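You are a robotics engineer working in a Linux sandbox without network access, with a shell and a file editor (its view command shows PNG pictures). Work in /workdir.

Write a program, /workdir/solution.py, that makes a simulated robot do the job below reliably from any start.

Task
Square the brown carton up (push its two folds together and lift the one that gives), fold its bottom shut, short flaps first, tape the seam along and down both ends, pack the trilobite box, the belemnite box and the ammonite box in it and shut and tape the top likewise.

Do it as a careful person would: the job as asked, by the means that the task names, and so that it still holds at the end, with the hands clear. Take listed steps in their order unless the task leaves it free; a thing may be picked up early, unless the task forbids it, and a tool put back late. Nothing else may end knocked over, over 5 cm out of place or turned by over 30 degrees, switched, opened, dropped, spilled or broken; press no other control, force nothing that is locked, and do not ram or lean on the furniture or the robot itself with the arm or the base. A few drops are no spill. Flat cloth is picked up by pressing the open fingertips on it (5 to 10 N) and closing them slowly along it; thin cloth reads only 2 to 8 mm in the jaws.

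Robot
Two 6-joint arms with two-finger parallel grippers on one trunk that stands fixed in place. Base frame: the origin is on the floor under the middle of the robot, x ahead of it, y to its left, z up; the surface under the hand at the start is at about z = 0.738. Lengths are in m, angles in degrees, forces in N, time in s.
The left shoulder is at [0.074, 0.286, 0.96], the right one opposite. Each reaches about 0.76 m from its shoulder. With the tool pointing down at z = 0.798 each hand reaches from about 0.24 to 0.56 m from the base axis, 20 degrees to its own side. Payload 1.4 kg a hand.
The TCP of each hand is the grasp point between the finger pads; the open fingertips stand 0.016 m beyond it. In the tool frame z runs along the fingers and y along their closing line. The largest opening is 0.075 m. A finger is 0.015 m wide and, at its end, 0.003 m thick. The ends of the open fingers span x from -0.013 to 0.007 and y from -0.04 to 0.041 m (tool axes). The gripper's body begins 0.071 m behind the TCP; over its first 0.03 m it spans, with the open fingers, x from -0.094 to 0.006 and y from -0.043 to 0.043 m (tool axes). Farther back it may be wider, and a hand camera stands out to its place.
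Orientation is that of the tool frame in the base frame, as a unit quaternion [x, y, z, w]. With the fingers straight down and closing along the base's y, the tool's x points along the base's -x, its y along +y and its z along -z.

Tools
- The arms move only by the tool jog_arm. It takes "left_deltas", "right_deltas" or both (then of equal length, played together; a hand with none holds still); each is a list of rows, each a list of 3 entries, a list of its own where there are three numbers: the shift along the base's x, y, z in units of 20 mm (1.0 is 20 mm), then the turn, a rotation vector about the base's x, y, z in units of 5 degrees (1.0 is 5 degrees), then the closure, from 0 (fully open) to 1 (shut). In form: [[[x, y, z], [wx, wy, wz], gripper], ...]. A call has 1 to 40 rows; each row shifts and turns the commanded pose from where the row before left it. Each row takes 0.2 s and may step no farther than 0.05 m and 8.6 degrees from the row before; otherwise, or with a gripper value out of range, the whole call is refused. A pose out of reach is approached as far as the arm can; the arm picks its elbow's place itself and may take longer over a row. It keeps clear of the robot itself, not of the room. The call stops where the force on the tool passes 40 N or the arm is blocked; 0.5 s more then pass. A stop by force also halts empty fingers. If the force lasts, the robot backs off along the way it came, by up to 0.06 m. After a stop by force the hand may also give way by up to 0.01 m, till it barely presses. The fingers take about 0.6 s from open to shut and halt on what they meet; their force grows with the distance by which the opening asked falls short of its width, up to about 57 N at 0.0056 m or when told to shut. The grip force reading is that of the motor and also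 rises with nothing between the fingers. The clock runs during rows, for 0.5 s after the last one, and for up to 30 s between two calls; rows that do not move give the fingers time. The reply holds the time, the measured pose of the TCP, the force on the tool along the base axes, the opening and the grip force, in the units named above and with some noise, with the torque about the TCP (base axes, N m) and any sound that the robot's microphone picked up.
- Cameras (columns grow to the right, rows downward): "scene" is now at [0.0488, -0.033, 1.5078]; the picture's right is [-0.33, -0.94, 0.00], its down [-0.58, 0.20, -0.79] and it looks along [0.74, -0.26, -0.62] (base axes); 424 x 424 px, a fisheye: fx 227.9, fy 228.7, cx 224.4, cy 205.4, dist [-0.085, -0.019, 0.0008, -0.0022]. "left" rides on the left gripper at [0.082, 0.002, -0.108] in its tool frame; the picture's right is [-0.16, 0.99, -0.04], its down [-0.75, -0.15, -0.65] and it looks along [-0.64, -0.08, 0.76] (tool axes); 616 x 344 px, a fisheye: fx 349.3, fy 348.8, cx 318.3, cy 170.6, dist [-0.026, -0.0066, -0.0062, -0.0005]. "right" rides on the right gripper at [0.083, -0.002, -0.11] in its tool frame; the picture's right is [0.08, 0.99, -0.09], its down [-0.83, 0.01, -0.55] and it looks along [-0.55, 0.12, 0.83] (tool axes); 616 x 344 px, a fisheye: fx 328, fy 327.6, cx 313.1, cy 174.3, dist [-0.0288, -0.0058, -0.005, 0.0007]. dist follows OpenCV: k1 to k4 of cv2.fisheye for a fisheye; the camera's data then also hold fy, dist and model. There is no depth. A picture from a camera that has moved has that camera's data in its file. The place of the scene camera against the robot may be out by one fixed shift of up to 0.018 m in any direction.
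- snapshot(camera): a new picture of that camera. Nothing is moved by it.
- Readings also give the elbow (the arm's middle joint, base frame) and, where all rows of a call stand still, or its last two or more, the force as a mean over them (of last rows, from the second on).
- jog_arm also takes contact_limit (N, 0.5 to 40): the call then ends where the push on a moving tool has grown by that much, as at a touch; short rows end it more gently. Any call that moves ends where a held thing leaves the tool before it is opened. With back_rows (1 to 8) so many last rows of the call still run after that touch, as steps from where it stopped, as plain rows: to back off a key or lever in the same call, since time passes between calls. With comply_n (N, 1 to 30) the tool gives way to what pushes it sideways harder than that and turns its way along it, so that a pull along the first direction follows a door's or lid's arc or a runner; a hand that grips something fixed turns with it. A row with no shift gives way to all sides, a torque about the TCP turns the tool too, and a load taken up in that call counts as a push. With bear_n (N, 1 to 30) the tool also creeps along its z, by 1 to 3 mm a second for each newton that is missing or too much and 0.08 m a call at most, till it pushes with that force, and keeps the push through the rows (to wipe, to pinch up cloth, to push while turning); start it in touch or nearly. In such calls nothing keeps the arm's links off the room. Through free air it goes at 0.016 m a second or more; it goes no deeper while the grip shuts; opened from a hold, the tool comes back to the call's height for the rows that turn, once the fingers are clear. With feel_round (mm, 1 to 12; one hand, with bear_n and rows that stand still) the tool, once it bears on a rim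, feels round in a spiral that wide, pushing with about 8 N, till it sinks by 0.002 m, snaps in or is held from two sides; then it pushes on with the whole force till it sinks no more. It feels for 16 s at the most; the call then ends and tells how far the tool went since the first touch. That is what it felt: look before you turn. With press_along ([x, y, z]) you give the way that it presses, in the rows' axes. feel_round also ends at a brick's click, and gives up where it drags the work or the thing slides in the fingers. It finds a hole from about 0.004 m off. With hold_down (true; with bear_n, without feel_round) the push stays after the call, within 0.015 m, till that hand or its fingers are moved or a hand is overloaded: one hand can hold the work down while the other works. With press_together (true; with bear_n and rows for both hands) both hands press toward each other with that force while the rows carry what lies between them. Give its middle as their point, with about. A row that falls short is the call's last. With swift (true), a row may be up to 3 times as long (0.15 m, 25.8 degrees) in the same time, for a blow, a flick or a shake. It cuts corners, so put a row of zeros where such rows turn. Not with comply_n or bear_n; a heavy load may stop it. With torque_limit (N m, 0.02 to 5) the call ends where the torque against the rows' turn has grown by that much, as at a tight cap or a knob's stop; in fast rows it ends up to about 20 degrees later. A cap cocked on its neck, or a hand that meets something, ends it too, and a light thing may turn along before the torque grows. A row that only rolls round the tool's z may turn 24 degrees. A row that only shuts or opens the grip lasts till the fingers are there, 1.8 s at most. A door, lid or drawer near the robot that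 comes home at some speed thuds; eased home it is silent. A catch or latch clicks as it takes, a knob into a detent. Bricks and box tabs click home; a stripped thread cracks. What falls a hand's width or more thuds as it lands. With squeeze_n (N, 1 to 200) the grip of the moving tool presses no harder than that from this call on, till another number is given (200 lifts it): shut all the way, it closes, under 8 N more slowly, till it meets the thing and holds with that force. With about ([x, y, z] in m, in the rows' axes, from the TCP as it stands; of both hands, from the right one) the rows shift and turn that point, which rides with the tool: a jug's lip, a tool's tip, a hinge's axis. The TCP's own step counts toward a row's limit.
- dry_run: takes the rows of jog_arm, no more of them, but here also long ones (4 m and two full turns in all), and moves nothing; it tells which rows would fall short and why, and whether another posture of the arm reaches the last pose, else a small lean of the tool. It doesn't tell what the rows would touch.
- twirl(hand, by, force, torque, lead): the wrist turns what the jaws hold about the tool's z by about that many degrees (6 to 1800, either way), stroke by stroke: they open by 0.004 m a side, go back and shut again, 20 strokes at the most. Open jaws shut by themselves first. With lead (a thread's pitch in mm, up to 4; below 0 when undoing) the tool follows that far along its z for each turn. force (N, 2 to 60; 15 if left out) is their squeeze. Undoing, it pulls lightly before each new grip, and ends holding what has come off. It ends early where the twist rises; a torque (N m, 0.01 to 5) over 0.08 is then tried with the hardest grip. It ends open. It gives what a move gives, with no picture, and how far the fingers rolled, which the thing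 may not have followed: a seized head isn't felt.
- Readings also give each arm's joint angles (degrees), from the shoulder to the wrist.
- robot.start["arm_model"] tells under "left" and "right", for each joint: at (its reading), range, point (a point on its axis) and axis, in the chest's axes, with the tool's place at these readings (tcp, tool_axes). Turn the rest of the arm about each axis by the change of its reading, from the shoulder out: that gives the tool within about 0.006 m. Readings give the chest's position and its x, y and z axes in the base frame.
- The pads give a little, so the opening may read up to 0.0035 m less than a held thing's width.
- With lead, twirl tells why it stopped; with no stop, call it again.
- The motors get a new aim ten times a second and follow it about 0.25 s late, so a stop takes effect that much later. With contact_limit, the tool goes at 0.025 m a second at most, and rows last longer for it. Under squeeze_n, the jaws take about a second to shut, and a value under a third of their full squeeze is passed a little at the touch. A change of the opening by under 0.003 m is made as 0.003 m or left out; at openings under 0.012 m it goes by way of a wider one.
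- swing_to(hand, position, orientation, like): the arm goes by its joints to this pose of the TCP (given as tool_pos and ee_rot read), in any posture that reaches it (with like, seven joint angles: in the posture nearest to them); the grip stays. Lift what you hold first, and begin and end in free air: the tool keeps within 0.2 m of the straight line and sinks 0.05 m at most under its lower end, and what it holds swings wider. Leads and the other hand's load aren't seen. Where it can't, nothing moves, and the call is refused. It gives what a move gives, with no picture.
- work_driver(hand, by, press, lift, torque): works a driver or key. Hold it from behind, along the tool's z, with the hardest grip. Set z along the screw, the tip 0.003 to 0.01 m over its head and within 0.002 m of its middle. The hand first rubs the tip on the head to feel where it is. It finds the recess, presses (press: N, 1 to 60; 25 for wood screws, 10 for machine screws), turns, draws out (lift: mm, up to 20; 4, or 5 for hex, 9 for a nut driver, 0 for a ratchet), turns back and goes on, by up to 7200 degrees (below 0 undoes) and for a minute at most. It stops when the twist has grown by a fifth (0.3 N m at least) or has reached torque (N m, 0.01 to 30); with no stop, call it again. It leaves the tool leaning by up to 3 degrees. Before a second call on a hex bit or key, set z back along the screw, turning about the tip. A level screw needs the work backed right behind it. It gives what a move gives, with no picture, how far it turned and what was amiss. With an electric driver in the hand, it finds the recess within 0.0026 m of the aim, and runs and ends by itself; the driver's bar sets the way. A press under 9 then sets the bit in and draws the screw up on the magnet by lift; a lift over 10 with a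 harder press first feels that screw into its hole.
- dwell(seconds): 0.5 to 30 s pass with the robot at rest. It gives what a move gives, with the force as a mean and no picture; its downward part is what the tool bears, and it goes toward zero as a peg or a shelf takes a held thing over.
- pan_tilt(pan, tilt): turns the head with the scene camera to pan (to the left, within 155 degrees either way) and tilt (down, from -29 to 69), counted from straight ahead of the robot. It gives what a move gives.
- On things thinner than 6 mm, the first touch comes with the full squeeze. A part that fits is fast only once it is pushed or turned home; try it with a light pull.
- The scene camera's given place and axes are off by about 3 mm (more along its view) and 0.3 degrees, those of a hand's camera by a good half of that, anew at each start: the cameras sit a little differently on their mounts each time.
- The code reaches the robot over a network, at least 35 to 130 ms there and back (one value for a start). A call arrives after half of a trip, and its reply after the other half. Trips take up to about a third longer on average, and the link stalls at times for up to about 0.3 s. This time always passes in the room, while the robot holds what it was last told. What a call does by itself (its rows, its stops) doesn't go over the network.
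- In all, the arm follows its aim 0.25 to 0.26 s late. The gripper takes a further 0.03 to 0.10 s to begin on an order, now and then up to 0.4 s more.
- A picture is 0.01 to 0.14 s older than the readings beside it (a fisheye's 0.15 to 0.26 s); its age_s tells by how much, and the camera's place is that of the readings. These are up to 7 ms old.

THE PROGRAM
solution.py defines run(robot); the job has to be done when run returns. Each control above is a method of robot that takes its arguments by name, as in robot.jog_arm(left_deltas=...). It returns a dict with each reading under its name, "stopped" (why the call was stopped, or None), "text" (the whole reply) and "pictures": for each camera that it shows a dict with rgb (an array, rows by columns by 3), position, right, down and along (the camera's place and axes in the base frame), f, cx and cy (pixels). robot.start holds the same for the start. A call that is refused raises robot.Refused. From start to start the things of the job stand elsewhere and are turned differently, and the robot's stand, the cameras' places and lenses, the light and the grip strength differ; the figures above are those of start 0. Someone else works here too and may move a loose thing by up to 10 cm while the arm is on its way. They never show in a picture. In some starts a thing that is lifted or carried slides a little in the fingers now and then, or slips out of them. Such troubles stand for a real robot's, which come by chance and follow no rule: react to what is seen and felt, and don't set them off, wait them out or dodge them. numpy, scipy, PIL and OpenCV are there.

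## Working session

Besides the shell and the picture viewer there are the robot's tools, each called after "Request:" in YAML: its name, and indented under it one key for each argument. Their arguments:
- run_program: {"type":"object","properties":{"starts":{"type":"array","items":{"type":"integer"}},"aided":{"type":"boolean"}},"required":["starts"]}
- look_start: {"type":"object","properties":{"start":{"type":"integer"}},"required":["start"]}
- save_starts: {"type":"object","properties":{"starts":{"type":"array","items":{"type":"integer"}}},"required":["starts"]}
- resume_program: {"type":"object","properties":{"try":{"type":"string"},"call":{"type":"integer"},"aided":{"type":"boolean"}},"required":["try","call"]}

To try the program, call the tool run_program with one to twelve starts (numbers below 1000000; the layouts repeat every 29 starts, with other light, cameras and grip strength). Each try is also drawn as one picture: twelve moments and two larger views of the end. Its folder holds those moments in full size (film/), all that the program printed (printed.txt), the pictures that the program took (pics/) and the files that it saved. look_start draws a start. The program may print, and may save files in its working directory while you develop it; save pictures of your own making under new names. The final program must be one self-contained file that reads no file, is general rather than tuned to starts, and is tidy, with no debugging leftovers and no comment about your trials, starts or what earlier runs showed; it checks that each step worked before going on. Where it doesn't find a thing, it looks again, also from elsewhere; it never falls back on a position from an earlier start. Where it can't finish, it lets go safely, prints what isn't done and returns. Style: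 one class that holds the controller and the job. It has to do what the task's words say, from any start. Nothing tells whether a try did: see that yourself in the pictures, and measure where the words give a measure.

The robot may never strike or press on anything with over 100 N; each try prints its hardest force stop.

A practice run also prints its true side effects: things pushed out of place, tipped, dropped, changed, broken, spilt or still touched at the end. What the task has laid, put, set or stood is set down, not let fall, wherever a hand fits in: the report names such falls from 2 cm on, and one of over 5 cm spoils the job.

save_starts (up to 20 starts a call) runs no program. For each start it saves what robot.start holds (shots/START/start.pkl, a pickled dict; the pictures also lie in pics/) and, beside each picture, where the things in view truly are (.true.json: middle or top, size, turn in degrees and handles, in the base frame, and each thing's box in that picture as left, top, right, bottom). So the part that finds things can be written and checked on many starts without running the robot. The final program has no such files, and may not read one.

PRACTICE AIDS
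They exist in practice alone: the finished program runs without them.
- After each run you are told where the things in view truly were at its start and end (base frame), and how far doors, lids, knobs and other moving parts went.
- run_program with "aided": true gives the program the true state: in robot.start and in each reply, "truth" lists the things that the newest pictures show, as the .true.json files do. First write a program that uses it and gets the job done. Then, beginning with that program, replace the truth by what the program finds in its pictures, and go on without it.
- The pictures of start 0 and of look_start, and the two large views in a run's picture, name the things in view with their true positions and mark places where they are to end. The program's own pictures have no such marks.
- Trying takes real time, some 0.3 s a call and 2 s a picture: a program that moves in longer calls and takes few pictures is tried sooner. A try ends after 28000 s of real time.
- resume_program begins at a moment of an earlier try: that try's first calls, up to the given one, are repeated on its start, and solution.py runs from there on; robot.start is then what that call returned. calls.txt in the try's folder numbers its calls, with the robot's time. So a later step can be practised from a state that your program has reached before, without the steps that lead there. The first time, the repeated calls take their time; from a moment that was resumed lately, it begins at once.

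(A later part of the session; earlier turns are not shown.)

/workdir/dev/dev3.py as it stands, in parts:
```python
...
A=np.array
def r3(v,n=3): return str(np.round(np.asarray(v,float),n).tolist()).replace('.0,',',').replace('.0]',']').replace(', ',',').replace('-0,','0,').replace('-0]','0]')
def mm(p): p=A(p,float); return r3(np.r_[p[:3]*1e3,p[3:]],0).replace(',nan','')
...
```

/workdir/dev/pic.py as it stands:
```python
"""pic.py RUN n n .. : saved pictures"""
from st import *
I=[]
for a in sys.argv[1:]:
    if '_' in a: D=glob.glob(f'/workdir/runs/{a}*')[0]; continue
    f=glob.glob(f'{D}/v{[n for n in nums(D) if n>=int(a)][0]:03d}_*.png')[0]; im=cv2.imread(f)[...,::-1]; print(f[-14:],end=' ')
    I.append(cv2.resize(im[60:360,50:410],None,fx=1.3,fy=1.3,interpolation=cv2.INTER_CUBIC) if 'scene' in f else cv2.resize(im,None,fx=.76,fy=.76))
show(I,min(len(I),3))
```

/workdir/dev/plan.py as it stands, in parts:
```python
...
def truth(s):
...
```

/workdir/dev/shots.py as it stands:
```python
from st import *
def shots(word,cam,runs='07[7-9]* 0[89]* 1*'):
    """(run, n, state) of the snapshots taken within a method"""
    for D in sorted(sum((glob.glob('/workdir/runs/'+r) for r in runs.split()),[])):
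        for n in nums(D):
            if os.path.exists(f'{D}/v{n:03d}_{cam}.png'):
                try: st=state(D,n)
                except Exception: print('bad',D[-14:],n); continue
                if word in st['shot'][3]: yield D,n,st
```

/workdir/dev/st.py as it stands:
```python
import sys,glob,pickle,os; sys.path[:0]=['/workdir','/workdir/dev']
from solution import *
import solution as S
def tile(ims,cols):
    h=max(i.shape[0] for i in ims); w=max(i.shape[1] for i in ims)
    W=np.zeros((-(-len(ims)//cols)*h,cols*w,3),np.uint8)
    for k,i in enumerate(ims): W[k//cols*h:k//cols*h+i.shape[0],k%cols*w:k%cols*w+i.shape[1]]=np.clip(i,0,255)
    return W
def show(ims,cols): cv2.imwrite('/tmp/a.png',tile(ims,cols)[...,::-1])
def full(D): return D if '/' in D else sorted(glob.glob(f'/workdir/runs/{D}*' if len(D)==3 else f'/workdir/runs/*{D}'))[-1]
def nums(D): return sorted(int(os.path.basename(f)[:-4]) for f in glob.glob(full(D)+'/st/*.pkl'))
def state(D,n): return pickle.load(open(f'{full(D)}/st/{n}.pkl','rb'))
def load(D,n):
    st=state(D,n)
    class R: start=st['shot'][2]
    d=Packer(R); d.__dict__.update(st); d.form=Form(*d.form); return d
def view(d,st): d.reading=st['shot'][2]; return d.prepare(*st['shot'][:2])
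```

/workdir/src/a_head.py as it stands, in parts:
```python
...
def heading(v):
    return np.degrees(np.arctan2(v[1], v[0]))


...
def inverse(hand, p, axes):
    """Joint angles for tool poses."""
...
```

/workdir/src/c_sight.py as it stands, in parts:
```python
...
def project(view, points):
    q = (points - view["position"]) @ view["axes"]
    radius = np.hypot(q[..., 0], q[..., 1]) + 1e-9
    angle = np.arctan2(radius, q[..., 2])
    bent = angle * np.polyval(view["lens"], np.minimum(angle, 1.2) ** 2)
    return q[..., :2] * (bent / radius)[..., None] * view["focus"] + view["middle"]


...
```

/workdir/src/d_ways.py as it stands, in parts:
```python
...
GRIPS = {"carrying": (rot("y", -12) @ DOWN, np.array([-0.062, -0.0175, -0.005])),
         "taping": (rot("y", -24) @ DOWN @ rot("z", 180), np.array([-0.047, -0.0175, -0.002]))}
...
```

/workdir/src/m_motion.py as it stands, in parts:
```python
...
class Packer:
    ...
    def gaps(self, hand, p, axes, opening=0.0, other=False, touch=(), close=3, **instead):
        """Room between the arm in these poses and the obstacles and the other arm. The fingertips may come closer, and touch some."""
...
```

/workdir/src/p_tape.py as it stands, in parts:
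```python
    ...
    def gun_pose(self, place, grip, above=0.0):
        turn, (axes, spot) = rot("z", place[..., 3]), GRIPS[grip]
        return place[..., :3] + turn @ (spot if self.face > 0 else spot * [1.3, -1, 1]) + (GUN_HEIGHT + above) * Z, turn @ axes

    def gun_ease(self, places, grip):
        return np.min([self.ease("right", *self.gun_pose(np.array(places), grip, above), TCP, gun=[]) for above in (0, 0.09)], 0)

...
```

View /tmp/a.png

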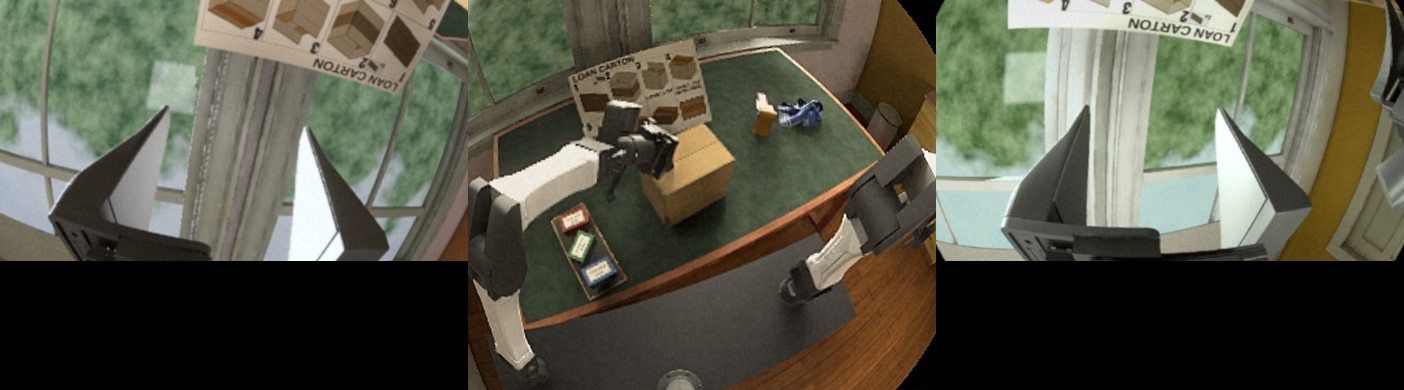

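```bash
cd /workdir
sed -n '/def spot_gun/,/def spot_leaflet/p' src/n_look.py; cat > dev/t_x.py <<'E'
from shots import *
I=[]
for D,n in (('094_start2041',162),('094_start2040',230)):
    D='/workdir/runs/'+D; d=load(D,n); v=view(d,state(D,n)); print(d.truth['red tape gun'],d.table)
    c=project(v,A([.56,-.66,d.table+.03])).astype(int); sl=np.s_[c[1]-45:c[1]+40,c[0]-45:c[0]+45]
    I+=[cv2.resize(x[sl].astype(np.float32),None,fx=3.5,fy=3.5,interpolation=cv2.INTER_CUBIC) for x in (v['rgb'],np.dstack([v['red'],v['felt']*.5,v['card']])*255)]
show(I,4)
E
dev/py dev/t_x.py
```

```text
    def spot_gun(self, view, face=1):
        """The place under the middle of the gun, if it lies on this face, and how well it matches."""
        thing, lift = np.max([view["card"], view["red"], view["glare"], (1 - view["felt"]) / 2], 0), GUN_HEIGHT * Z
        handle = HANDLE + lift + grid(np.linspace(-0.052, 0.045, 6), [0], [0.008])
        around = np.vstack([handle[:5] + 0.034 * Y, handle[:5] - 0.034 * Y, handle[:1] - 0.03 * X, ring(ROLL + lift, 0.09)[[2, 3, 7, 8]]])
        probes = [(spread(view["red"], 3), handle), (thing, ring(ROLL + lift, 0.046)), (1 - thing, around)]
        place, score = home_in(view, [(image, points * [1, face, 1]) for image, points in probes], self.places(0.015, range(-180, 180, 10)))
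        fitted = fit(view, (2 * thing - 1) * view["clear"], lambda p: gun_shape(p, face), place, [0.004, 0.004, 0, 2])[0]
        return (fitted if np.linalg.norm(fitted[:2] - place[:2]) < 0.025 else place), score

    def spot_hub(self, view, face=1):
        """The same in a view from close by, from its red handle and its red hub, which only the proper face shows."""
        handle, hub = HANDLE + grid(np.linspace(-0.02, 0.055, 5), [0], [GUN_HEIGHT + 0.014]), ROLL + (GUN_HEIGHT + 0.026) * Z
        red = np.maximum(view["red"], view["glare"])
        probes = [(red, handle), (red if face > 0 else 1 - view["red"], ring(hub, 0.02 + 0.007 * face)), (1 - view["red"], ring(hub, 0.047)),
                  (1 - red, np.vstack([handle[:4] + 0.022 * Y, handle[:4] - 0.022 * Y, ring(hub, 0.066)]))]
        place, score = home_in(view, [(image, points * [1, face, 1]) for image, points in probes],
                               self.places(0.008, self.gun[3] + np.arange(-25, 26, 5), self.gun, 0.05))
        return fit(view, (red + view["red"] / 2 - 0.75) * view["clear"], lambda p: gun_shape(p, face, RED_PARTS if face > 0 else GUN[:1]),
                   place, [0.002, 0.002, 0, 1])[0], score

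    def spot_leaflet(self, view):
{'name': 'red tape gun', 'centre': [0.499, -0.371, 0.885], 'size': [0.307, 0.125, 0.058], 'yaw': 77.0, 'tilt': 91, 'foot_top_z': [0.729, 1.041], 'handles': [[0.493, -0.358, 0.979]], 'n': 150} 0.7327514333542868
{'name': 'red tape gun', 'centre': [0.489, -0.429, 1.035], 'size': [0.307, 0.125, 0.058], 'yaw': 59.0, 'tilt': 90, 'foot_top_z': [0.881, 1.19], 'handles': [[0.485, -0.413, 1.129]], 'n': 220} 0.7399382425463065
```

View /tmp/a.png

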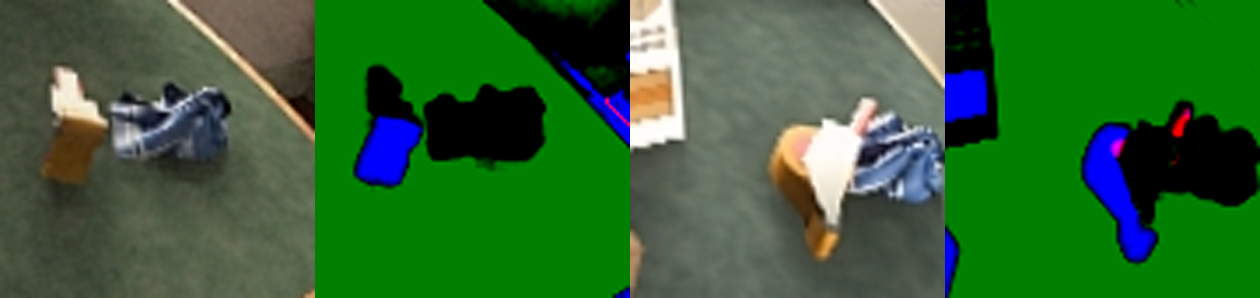

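```bash
cd /workdir && cat > dev/t_x.py <<'E'
from shots import *
D='/workdir/runs/094_start2034'; d=load(D,33); print(mm(d.gun),mm(d.parking),d.truth['carton leaflet']['centre'],d.truth['carton leaflet']['yaw'],mm(d.obstacles['leaflet'][0][0]),heading(d.obstacles['leaflet'][0][1][:,0]))
for g in GRIPS:
    print(g,d.gun_ease([d.gun,d.parking],g))
    for ab in (0,.09):
        p,R=d.gun_pose(d.gun,g,ab); print(r3(inverse('right',p,R),0),{k:round(float(v)*1e3) for k,v in d.gaps('right',p,R).items() if v<.03})
E
dev/py dev/t_x.py; sed -n '/def spot_leaflet/,/def spot_board/p' src/n_look.py; dev/py dev/pic.py 094_start2034 1 33 30
```

```text
[572,-561,729,14] [482,-611,729,20] [0.854, -0.206, 0.863] -71.0 [868,-209,824] 21.200000000000003
carrying [-6.62463325  0.61154047]
[-32,86,12,73,81,-46] {'gun': -42, 'table': 26}
[-32,80,6,86,81,-46] {}
taping [-5.74669344  0.51782113]
[-41,60,74,31,70,127] {'gun': -42, 'table': 28}
[-41,51,70,45,70,127] {}
    def spot_leaflet(self, view):
        across, felt = np.linspace(-0.195, 0.195, 9), view["felt"]
        others = spread(silhouette(view, self.obstacles["carton"] + self.obstacles["gun"] + self.obstacles["board"]), 3)
        return home_in(dict(view, clear=view["clear"] * (1 - others)),
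                       [(1 - felt, grid([0.005], across, [0.008])), (1 - felt, grid([0.03], across, [0.09])),
                        (felt, grid([-0.009], across, [0])), (felt, grid([-0.02, 0, 0.02], [-0.235, 0.235], [0]))],
                       grid(np.arange(0.44, 0.86, 0.007), np.arange(-0.55, 0.2, 0.025), [self.table], range(-36, 37, 4)))

    def spot_board(self, view):
v003_scene.png v033_right.png v030_scene.png 
```

View /tmp/a.png

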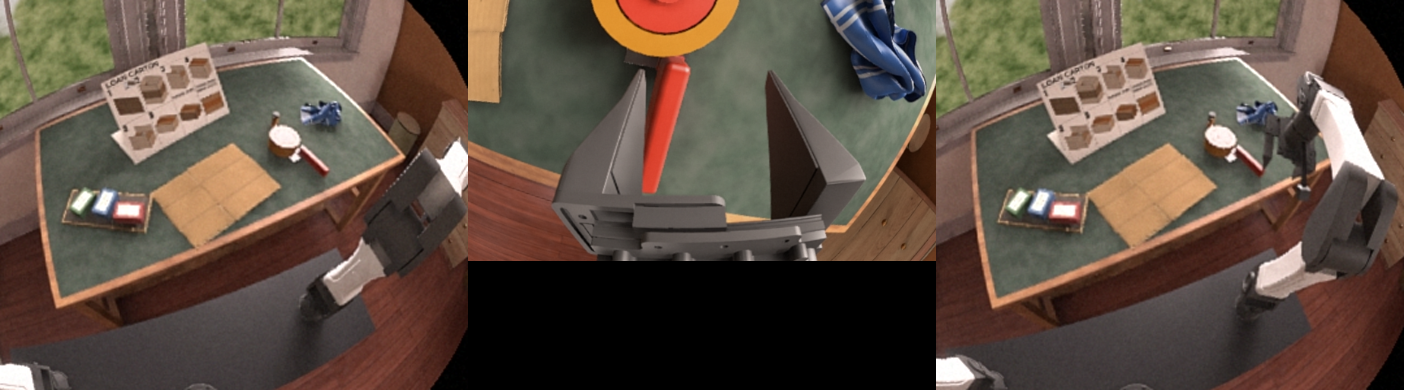

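```bash
cd /workdir && wc -l src/*.py
```

```text
   148 src/a_head.py
   140 src/b_shapes.py
   194 src/c_sight.py
    43 src/d_ways.py
   264 src/m_motion.py
   240 src/n_look.py
   318 src/o_carton.py
   374 src/p_tape.py
   173 src/q_pack.py
  1894 total
```

```bash
cd /workdir && cat src/a_head.py src/b_shapes.py src/d_ways.py
```

```text
from collections import namedtuple
from contextlib import suppress

import cv2
import numpy as np
from scipy.optimize import least_squares

# The arms: lengths in m, angles in degrees, torques in N m.
SIDE = {"left": -1.0, "right": 1.0}
MATE = {"left": "right", "right": "left"}
UPPER_ARM, FOREARM, WRIST = 0.264, np.array([0.245, 0.0, 0.06]), 0.074
HAND = np.array([0.044, 0.0, 0.1663])
JOINT_LOW = np.array([-120, -40, 28, -85, 8, -116.0])
JOINT_HIGH = np.array([120, 112, 170, 85, 172, 116.0])
COMPLIANCE = np.array([0.72, 0.72, 0.72, 5.7, 5.7, 5.7])
FLEX = np.array([0.0, 0.06, 0.15, 0.45, 0.9, 0.9])
FRICTION = np.array([0.45, 1.1, 0.75, 0.75, 0.8, 0.6])
TIP = np.array([-0.003, 0.0, 0.016])
TCP = np.zeros(3)
CAMERA = np.array([0.082, 0.0, -0.109])
OPENING = 0.075
X, Y, Z = np.eye(3)


def rot(axis, degrees):
    """Rotation matrix (or an array of them) about a coordinate axis."""
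    c, s = np.cos(np.radians(degrees)), np.sin(np.radians(degrees))
    i = "xyz".index(axis)
    j, k = (i + 1) % 3, (i + 2) % 3
    m = np.zeros(np.shape(degrees) + (3, 3))
    m[..., i, i], m[..., j, j], m[..., k, k], m[..., j, k], m[..., k, j] = 1, c, c, -s, s
    return m


DOWN = rot("y", 180)


def turn_by(vector):
    return cv2.Rodrigues(np.radians(np.asarray(vector, float)))[0]


def turn_of(matrix):
    return np.degrees(cv2.Rodrigues(matrix)[0].ravel())


def from_quaternion(q):
    length = np.linalg.norm(q[:3]) + 1e-12
    return turn_by(np.asarray(q[:3]) / length * np.degrees(2 * np.arctan2(length, q[3])))


def unit(v):
    return np.asarray(v, float) / np.linalg.norm(v, axis=-1, keepdims=True)


def wrap(degrees, period=360):
    return (degrees + period / 2) % period - period / 2


def heading(v):
    return np.degrees(np.arctan2(v[1], v[0]))


def shoulder(hand):
    return np.array([0.06, -0.3 * SIDE[hand], 0.96])


def inverse(hand, p, axes):
    """Joint angles for tool poses."""
    side, fore = SIDE[hand], np.linalg.norm(FOREARM)
    w = p - axes @ HAND - shoulder(hand)
    yaw = np.degrees(np.arctan2(w[..., 1], w[..., 0]))
    m = rot("z", -yaw) @ axes @ rot("y", -90)
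    pitch = np.arctan2(-m[..., 2, 0], m[..., 0, 0])
    r = np.hypot(w[..., 0], w[..., 1]) - 0.02 - WRIST * np.cos(pitch)
    z = w[..., 2] + WRIST * np.sin(pitch)
    cosine = (r * r + z * z - UPPER_ARM ** 2 - fore ** 2) / (2 * UPPER_ARM * fore)
    bend = np.arccos(np.clip(cosine, -1, 1)) - np.maximum(cosine - 1, 0)
    lift = np.degrees(np.arctan2(r, z) - np.arctan2(fore * np.sin(bend), UPPER_ARM + fore * np.cos(bend)))
    elbow = np.degrees(bend + np.arctan2(FOREARM[2], FOREARM[0]))
    return np.stack([side * yaw, lift, elbow, np.degrees(pitch) - lift - elbow + 90,
                     90 - side * np.degrees(np.arcsin(np.clip(m[..., 1, 0], -1, 1))),
                     side * np.degrees(np.arctan2(-m[..., 1, 2], m[..., 1, 1]))], -1)


def forward(hand, q):
    """Tool position and axes, with a point on each joint and its axis."""
    side = SIDE[hand]
    plane = rot("z", side * q[0])
    wrist = plane @ rot("y", q[1] + q[2] + q[3] - 90)
    axes = wrist @ rot("z", -side * (q[4] - 90)) @ rot("x", side * q[5]) @ rot("y", 90)
    points = np.cumsum([shoulder(hand), 0.02 * plane[:, 0], plane @ rot("y", q[1]) @ Z * UPPER_ARM,
                        plane @ rot("y", q[1] + q[2] - 90) @ FOREARM, WRIST * wrist[:, 0], TCP], 0)
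    hinges = np.array([side * Z, plane[:, 1], plane[:, 1], plane[:, 1], -side * wrist[:, 2], side * axes[:, 2]])
    return points[-1] + axes @ HAND, axes, points, hinges


def joint_margin(q):
    return np.minimum(q - JOINT_LOW, JOINT_HIGH - q).min(-1)


# Balls (x, y, z, radius in mm, tool axes) that fill a finger and the rest of a hand.
FINGER_BALLS = np.array([[-9, 1, 12, 3], [3, 1, 12, 3], [-22, 3, -5, 6], [1, 3, -5, 6], [-38, 7, -25, 10],
                         [-20, 7, -25, 10], [-2, 7, -25, 10], [-52, 11, -43, 13], [-28, 11, -43, 13],
                         [-4, 11, -43, 13], [-83, 12, -56, 12]]) / 1000
HAND_BALLS = np.array([[x, y, -76, 15] for x in (-81, -44, -7) for y in (-31, 0, 31)]
                      + [[-44, 0, z, 31] for z in (-110, -140, -170)]
                      + [[x, 0, -124, 6] for x in (0, 25, 50)] + [[87, y, -120, 18] for y in (-8, 8)]) / 1000
STAND = (np.array([0.0, 0.0, 0.828]), np.eye(3), np.array([0.175, 0.46, 0.028]))
BODY = [STAND, (1.2 * Z, np.eye(3), np.array([0.105, 0.1, 0.36]))] + [
    (shoulder(hand), np.eye(3), np.array([0.052, 0.052, 0.09])) for hand in SIDE]


def arm_balls(hand, p, axes, opening=0.0, cargo=()):
    """Centres and radii of balls that fill the hand and the forearm in these poses; the fingertips come first."""
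    q = inverse(hand, p, axes)
    finger = FINGER_BALLS + [0, opening / 2, 0, 0]
    balls = np.vstack([np.stack([finger, finger * [1, -1, 1, 1]], 1).reshape(-1, 4), HAND_BALLS, *cargo])
    plane = rot("z", SIDE[hand] * q[..., 0])
    link = plane @ rot("y", q[..., 1:4].sum(-1) - 90)
    knuckle = p - axes @ HAND
    wrist = knuckle - WRIST * link[..., 0]
    elbow = shoulder(hand) + 0.02 * plane[..., 0] + (plane @ rot("y", q[..., 1]))[..., 2] * UPPER_ARM
    arm = np.stack([knuckle + 0.06 * link[..., 2]] + [wrist + (elbow - wrist) * k for k in (0, 0.25, 0.5, 0.75, 1)], -2)
    return (np.concatenate([p[..., None, :] + balls[:, :3] @ np.swapaxes(axes, -1, -2), arm], -2),
            np.r_[balls[:, 3], [0.04] * 6])


def box_distance(points, box):
    centre, axes, half = box
    d = np.abs((points - centre) @ axes) - half
    return np.linalg.norm(np.maximum(d, 0), axis=-1) + np.minimum(d.max(-1), 0)


def grid(*ranges):
    return np.stack(np.meshgrid(*ranges, indexing="ij"), -1).reshape(-1, len(ranges))


# Ways through the air: the level, against the higher end, to which both ends are first lifted; the bow upward and backward.
BOWS = [(-1, 0, 0), (-1, 0.03, 0), (-1, 0.06, 0), (-0.03, 0.03, 0), (-1, 0.1, 0), (-1, 0.06, 0.05), (0, 0.06, 0), (-1, 0.15, 0),
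        (0.04, 0.04, 0), (-1, 0.15, 0.06), (0.04, 0.06, 0.06), (-1, 0.22, 0), (0.1, 0.04, 0), (-1, 0.22, 0.1), (0.16, 0.04, 0.04)]
# Small turns with their sizes, and a spread of the tool's orientations, from straight down to level.
TILTS, TILTED = map(np.array, zip(*[(turn_by(spin), np.linalg.norm(spin)) for spin in grid(*[range(-14, 15, 7)] * 3)]))
NUDGES = np.array([turn_by(spin) for spin in grid(*[(-1.5, 0, 1.5)] * 3)])
STANCES = np.array([rot("z", way) @ rot("y", lean) @ rot("z", roll - way) @ DOWN for lean in range(0, 91, 8)
                    for way in np.arange(0, 360, 360 / int(1 + 40 * np.sin(np.radians(lean))))
                    for roll in range(0, 360, 15)])


# The things. The carton's x runs along its short walls and its y along its long walls, from the middle of its foot.
LONG, SHORT, WALL, FLAP, CARD = 0.2, 0.14, 0.091, 0.07, 0.0035
TUBE = WALL / 2 + FLAP + 0.001
UPENDED, UPRIGHT = WALL + FLAP + 0.001, WALL + CARD
FLAT = [(0.005 * Z, np.eye(3), np.array([TUBE - 0.001, (LONG + SHORT) / 2 - 0.002, 0.005]))]
FACES = {"left": Y, "right": -Y, "near": -X, "far": X}
CORNERS = np.array([[i, j, k] for i in (-1, 1) for j in (-1, 1) for k in (-1, 1)])
# The gun's x runs from its handle to its roller; z points up from its middle as it lies.
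GUN_HEIGHT, GUN_WEIGHT = 0.029, 4.5
HANDLE, ROLL, ROLLER = np.array([[-0.092, -0.0175, 0], [0.034, 0.0075, 0], [0.141, -0.05, 0]])
GUN = [(HANDLE, np.eye(3), np.array([0.062, 0.011, 0.016])), (ROLLER, np.eye(3), np.array([0.011, 0.011, 0.027]))] + [
    (ROLL, rot("z", turn), np.array([0.052, 0.0215, 0.025])) for turn in (0, 45, 90, 135)]
RED_PARTS = [(HANDLE, np.eye(3), np.array([0.062, 0.01, 0.016]))] + [
    (ROLL + 0.026 * Z, rot("z", turn), np.array([0.0365, 0.0098, 0.0002])) for turn in range(0, 180, 30)]
GUN_BALLS = np.array([[x, -0.0175, 0, 0.017] for x in (-0.138, -0.11, -0.08, -0.05)]
                     + [[0.034 + x, 0.0075 + y, 0, 0.028] for x in (-0.024, 0.024) for y in (-0.024, 0.024)]
                     + [[0.14, y, z, 0.014] for y in (-0.05, -0.025) for z in (-0.014, 0.014)])
LEAFLET = [(np.array([0.1, 0, 0.095]), rot("y", 18), np.array([0.065, 0.21, 0.15]))]
BOARD = [(0.007 * Z, np.eye(3), np.array([0.062, 0.14, 0.007]))]
TABLE = [(np.array([0.65, -0.2, -0.05]), np.eye(3), np.array([0.5, 1, 0.05]))]
# A box's place is the middle of its lid.
BOX_HEIGHT, BOARD_HEIGHT, BOX_WEIGHT = 0.036, 0.008, 1.1
BOX = [(-BOX_HEIGHT / 2 * Z, np.eye(3), np.array([0.04, 0.025, BOX_HEIGHT / 2]))]
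SPECIMENS = {"trilobite": [-0.12, -0.02, 0.14], "belemnite": [-0.055, 0.1, -0.045], "ammonite": [0.26, -0.12, -0.14]}


def gun_shape(place, face, parts=GUN):
    """The gun's parts at a place, as it lies on its proper face (1) or on the other one (-1)."""
    return placed(place + [0, 0, GUN_HEIGHT, 0], [(centre * [1, face, 1], axes, half) for centre, axes, half in parts])


def frame(place):
    """Origin and axes that belong to a place (x, y, z, heading)."""
    return np.array(place[:3], float), rot("z", place[3])


def at(place, *point):
    origin, axes = frame(place)
    return origin + np.squeeze(np.array(point, float)) @ axes.T


def at_all(places, points):
    return places[:, None, :3] + points @ rot("z", -places[:, 3])


def placed(place, boxes):
    origin, axes = frame(place)
    return [(origin + axes @ centre, axes @ own, half) for centre, own, half in boxes]


def slab(start, end, across, half_width, half_thickness=0.002):
    along = unit(end - start)
    return ((start + end) / 2, np.stack([across, along, np.cross(across, along)], 1),
            np.array([half_width, np.linalg.norm(end - start) / 2, half_thickness]))


def folds(angle):
    """The folds of the lying carton, opened so far: lower left, lower right, upper right, upper left."""
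    lower = np.array([[0, LONG / 2, CARD], [0, -LONG / 2, CARD]])
    return np.vstack([lower, lower[::-1] + SHORT * rot("x", -angle) @ -Y])


def lying_carton(angle, height):
    """Its four sides, with the open end toward the robot; the rim would stand at this height."""
    corners = folds(angle) + (height - UPENDED) / 2 * X
    return [slab(corners[i - 1], corners[i], X, (height + FLAP) / 2, CARD) for i in range(4)]


def wall(face, skew):
    """The middle of a wall's foot and its outward normal, where the short walls are so far from square."""
    normal, turn = FACES[face], rot("z", skew)
    return (turn @ normal * SHORT / 2, normal) if normal[0] else (normal * LONG / 2, turn @ normal)


def flap_point(height, skew, face, angle, radius, out):
    """A point of an upper flap, bent in so far, of the standing carton with its rim at this height."""
    (foot, normal), c, s = wall(face, skew), np.cos(np.radians(angle)), np.sin(np.radians(angle))
    return foot + (height - CARD * abs(FACES[face][1])) * Z + radius * (c * Z - s * normal) + out * (c * normal + s * Z)


def standing_carton(height, flaps, skew):
    """Its four flaps, then its four walls, then its floor if it is upright."""
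    tops, walls = [], []
    for face, angle in zip(FACES, flaps):
        across, half = np.cross(Z, wall(face, skew)[1]), (LONG if FACES[face][0] else SHORT) / 2
        tops.append(slab(*(flap_point(height, skew, face, angle, r, CARD / 2) for r in (0, FLAP)), across, half - 0.004))
        hinge = flap_point(height, skew, face, 0, 0, CARD / 2)
        walls.append(slab(hinge * [1, 1, 0], hinge, across, half))
    return tops + walls + [(CARD * Z, np.eye(3), np.array([SHORT / 2, LONG / 2, CARD]))] * (height == UPRIGHT)


# Flat, lying or standing; the height of the upper rim when it stands; the angles of the upper flaps; how far from square.
Form = namedtuple("Form", "posture rim flaps skew")


def shears(form):
    """Whether the opened carton has no folded flaps yet that keep it square."""
    return form.posture != "flat" and form.rim == UPENDED and min(form.flaps[:2]) < 45


def carton_shape(form):
    if form.posture == "standing":
        return standing_carton(form.rim, form.flaps, form.skew)
    return FLAT if form.posture == "flat" else lying_carton(90 + form.skew, form.rim)


def flat_outline():
    """Points on the outline of the flat carton's upper face, from its middle, and the outward normal at each."""
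    middle, end = LONG / 2 - SHORT, -LONG / 2 - SHORT
    edges = [([-0.036, LONG / 2], [0.036, LONG / 2], Y), ([-0.039, end], [0.039, end], -Y)]
    for k in (-1, 1):
        edges += [([0.055 * k, LONG / 2 - CARD], [0.105 * k, LONG / 2 - CARD], Y),
                  ([0.055 * k, end + CARD], [0.108 * k, end + CARD], -Y),
                  ([(TUBE - CARD) * k, LONG / 2 - 0.012], [(TUBE - CARD) * k, middle + 0.012], k * X),
                  ([0.055 * k, middle + CARD], [0.105 * k, middle + CARD], -Y),
                  ([0.055 * k, middle - CARD], [0.105 * k, middle - CARD], Y),
                  ([TUBE * k, middle - 0.012], [TUBE * k, end + 0.012], k * X)]
    runs = [np.linspace(a, b, int(np.hypot(*np.subtract(a, b)) / 0.012) + 1) for a, b, _ in edges]
    points = np.vstack(runs)
    return (np.c_[points, np.interp(points[:, 1], [middle, LONG / 2], [2 * CARD + 0.005, 2 * CARD])] + SHORT / 2 * Y,
            np.vstack([[edge[2]] * len(run) for edge, run in zip(edges, runs)]))


def ring(centre, radius, count=10):
    return centre + radius * rot("z", np.arange(count) * 360 / count)[:, :, 0]


def border(half_x, half_y, z=0.0, count=5):
    steps = np.linspace(-0.85, 0.85, count)
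    return np.vstack([grid(steps * half_x, [-half_y, half_y], [z]), grid([-half_x, half_x], steps * half_y, [z])])


def apart(change):
    """About how far a thing's corners move with this change of its place."""
    return np.linalg.norm(np.r_[change[:2], change[3] / 700])


CELL = 0.005
MAP = grid(np.arange(170) * CELL + 0.05, np.arange(320) * CELL - 1.05, [0]).reshape(170, 320, 3)

# Ways to hold and to press. The best place for the work, which both hands reach well (x, y, heading):
IDEAL = np.array([0.45, -0.2, 0, 10])
# From this difference in tint on, the seam counts as taped.
TAPED = 0.2
# Where two fingertips squeeze the carton, by its posture or the height of its rim: half its size along x and y, height, force.
HUGS = {"flat": (0.095, 0.14, 0.011, 4), "lying": (0, LONG / 2 + CARD, 0.03, 3.5),
        UPENDED: (SHORT / 2 + CARD, LONG / 2 + CARD, 0.088, 3.5), UPRIGHT: (SHORT / 2 + CARD, LONG / 2 + CARD, 0.07, 6)}
# A squeezing hand's twist, pitch, lean and roll, and the share of the carton's turn that it leaves out.
SQUEEZES = np.vstack([grid(range(-45, 46, 15), [0], (27, 38, 50, 62), range(0, 360, 45), (0, 0.5)),
                      grid(range(-30, 31, 30), (-45, -25, 25), (27, 42), range(0, 360, 90), (0, 0.5))])
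# The tool's axes and its TCP in the gun's frame.
GRIPS = {"carrying": (rot("y", -12) @ DOWN, np.array([-0.062, -0.0175, -0.005])),
         "taping": (rot("y", -24) @ DOWN @ rot("z", 180), np.array([-0.047, -0.0175, -0.002]))}
# The gun's roller in the tool's frame; the gun sags a little in the taping grip.
NOSE = (ROLLER + [-0.009, 0.003, -0.005] - GRIPS["taping"][1]) @ GRIPS["taping"][0]
# The way of a hand that raises the end of the gun's handle till it is in line with the fingers: along it, above it, lean.
HOIST = np.array([[-0.105, -0.004, -30], [-0.095, 0.05, -32], [-0.068, 0.1, -35], [-0.03, 0.147, -40], [-0.008, 0.167, -45]])
# The point on the sloping backs of the shut fingers that presses on a flap's edge, and the corner where they end.
BACK, CORNER = np.array([[-0.025, 0, 0.001], [-0.012, 0, 0.016]])
# A hold on a box is the box's place, the hand's tilt sideways, its lean lengthways and how far from the middle it grips.
HOLDS = grid([0], [0], [0], (0, 180), (-24, -12, 0, 12, 24), (-53, -41, -29, -17, -5, 7, 19, 31, 43), (-0.016, 0))
STRAIGHT = (HOLDS[:, 4] == 0) & (HOLDS[:, 5] == -5) & (HOLDS[:, 6] < 0)
# The boxes go into the carton in a row: how far along it, and with which tilt.
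SLOTS = {"trilobite": (-0.055, -20), "belemnite": (0.055, 20), "ammonite": (0, 0)}


def box_pose(hold, above=0.0):
    turn = rot("z", hold[..., 3]) @ rot("x", hold[..., 4])
    return hold[..., :3] + turn[..., 0] * hold[..., 6:] - 0.015 * turn[..., 2] + above * Z, turn @ rot("y", hold[..., 5]) @ DOWN


def squeeze_axes(side, twist, pitch, lean, roll=0):
    return rot("z", twist) @ rot("y", pitch) @ rot("x", side * lean) @ rot("z", roll) @ DOWN


def least(places, cost):
    return places[np.argmin(cost)]


def lack(value, wanted):
    return np.maximum(wanted - value, 0)
```

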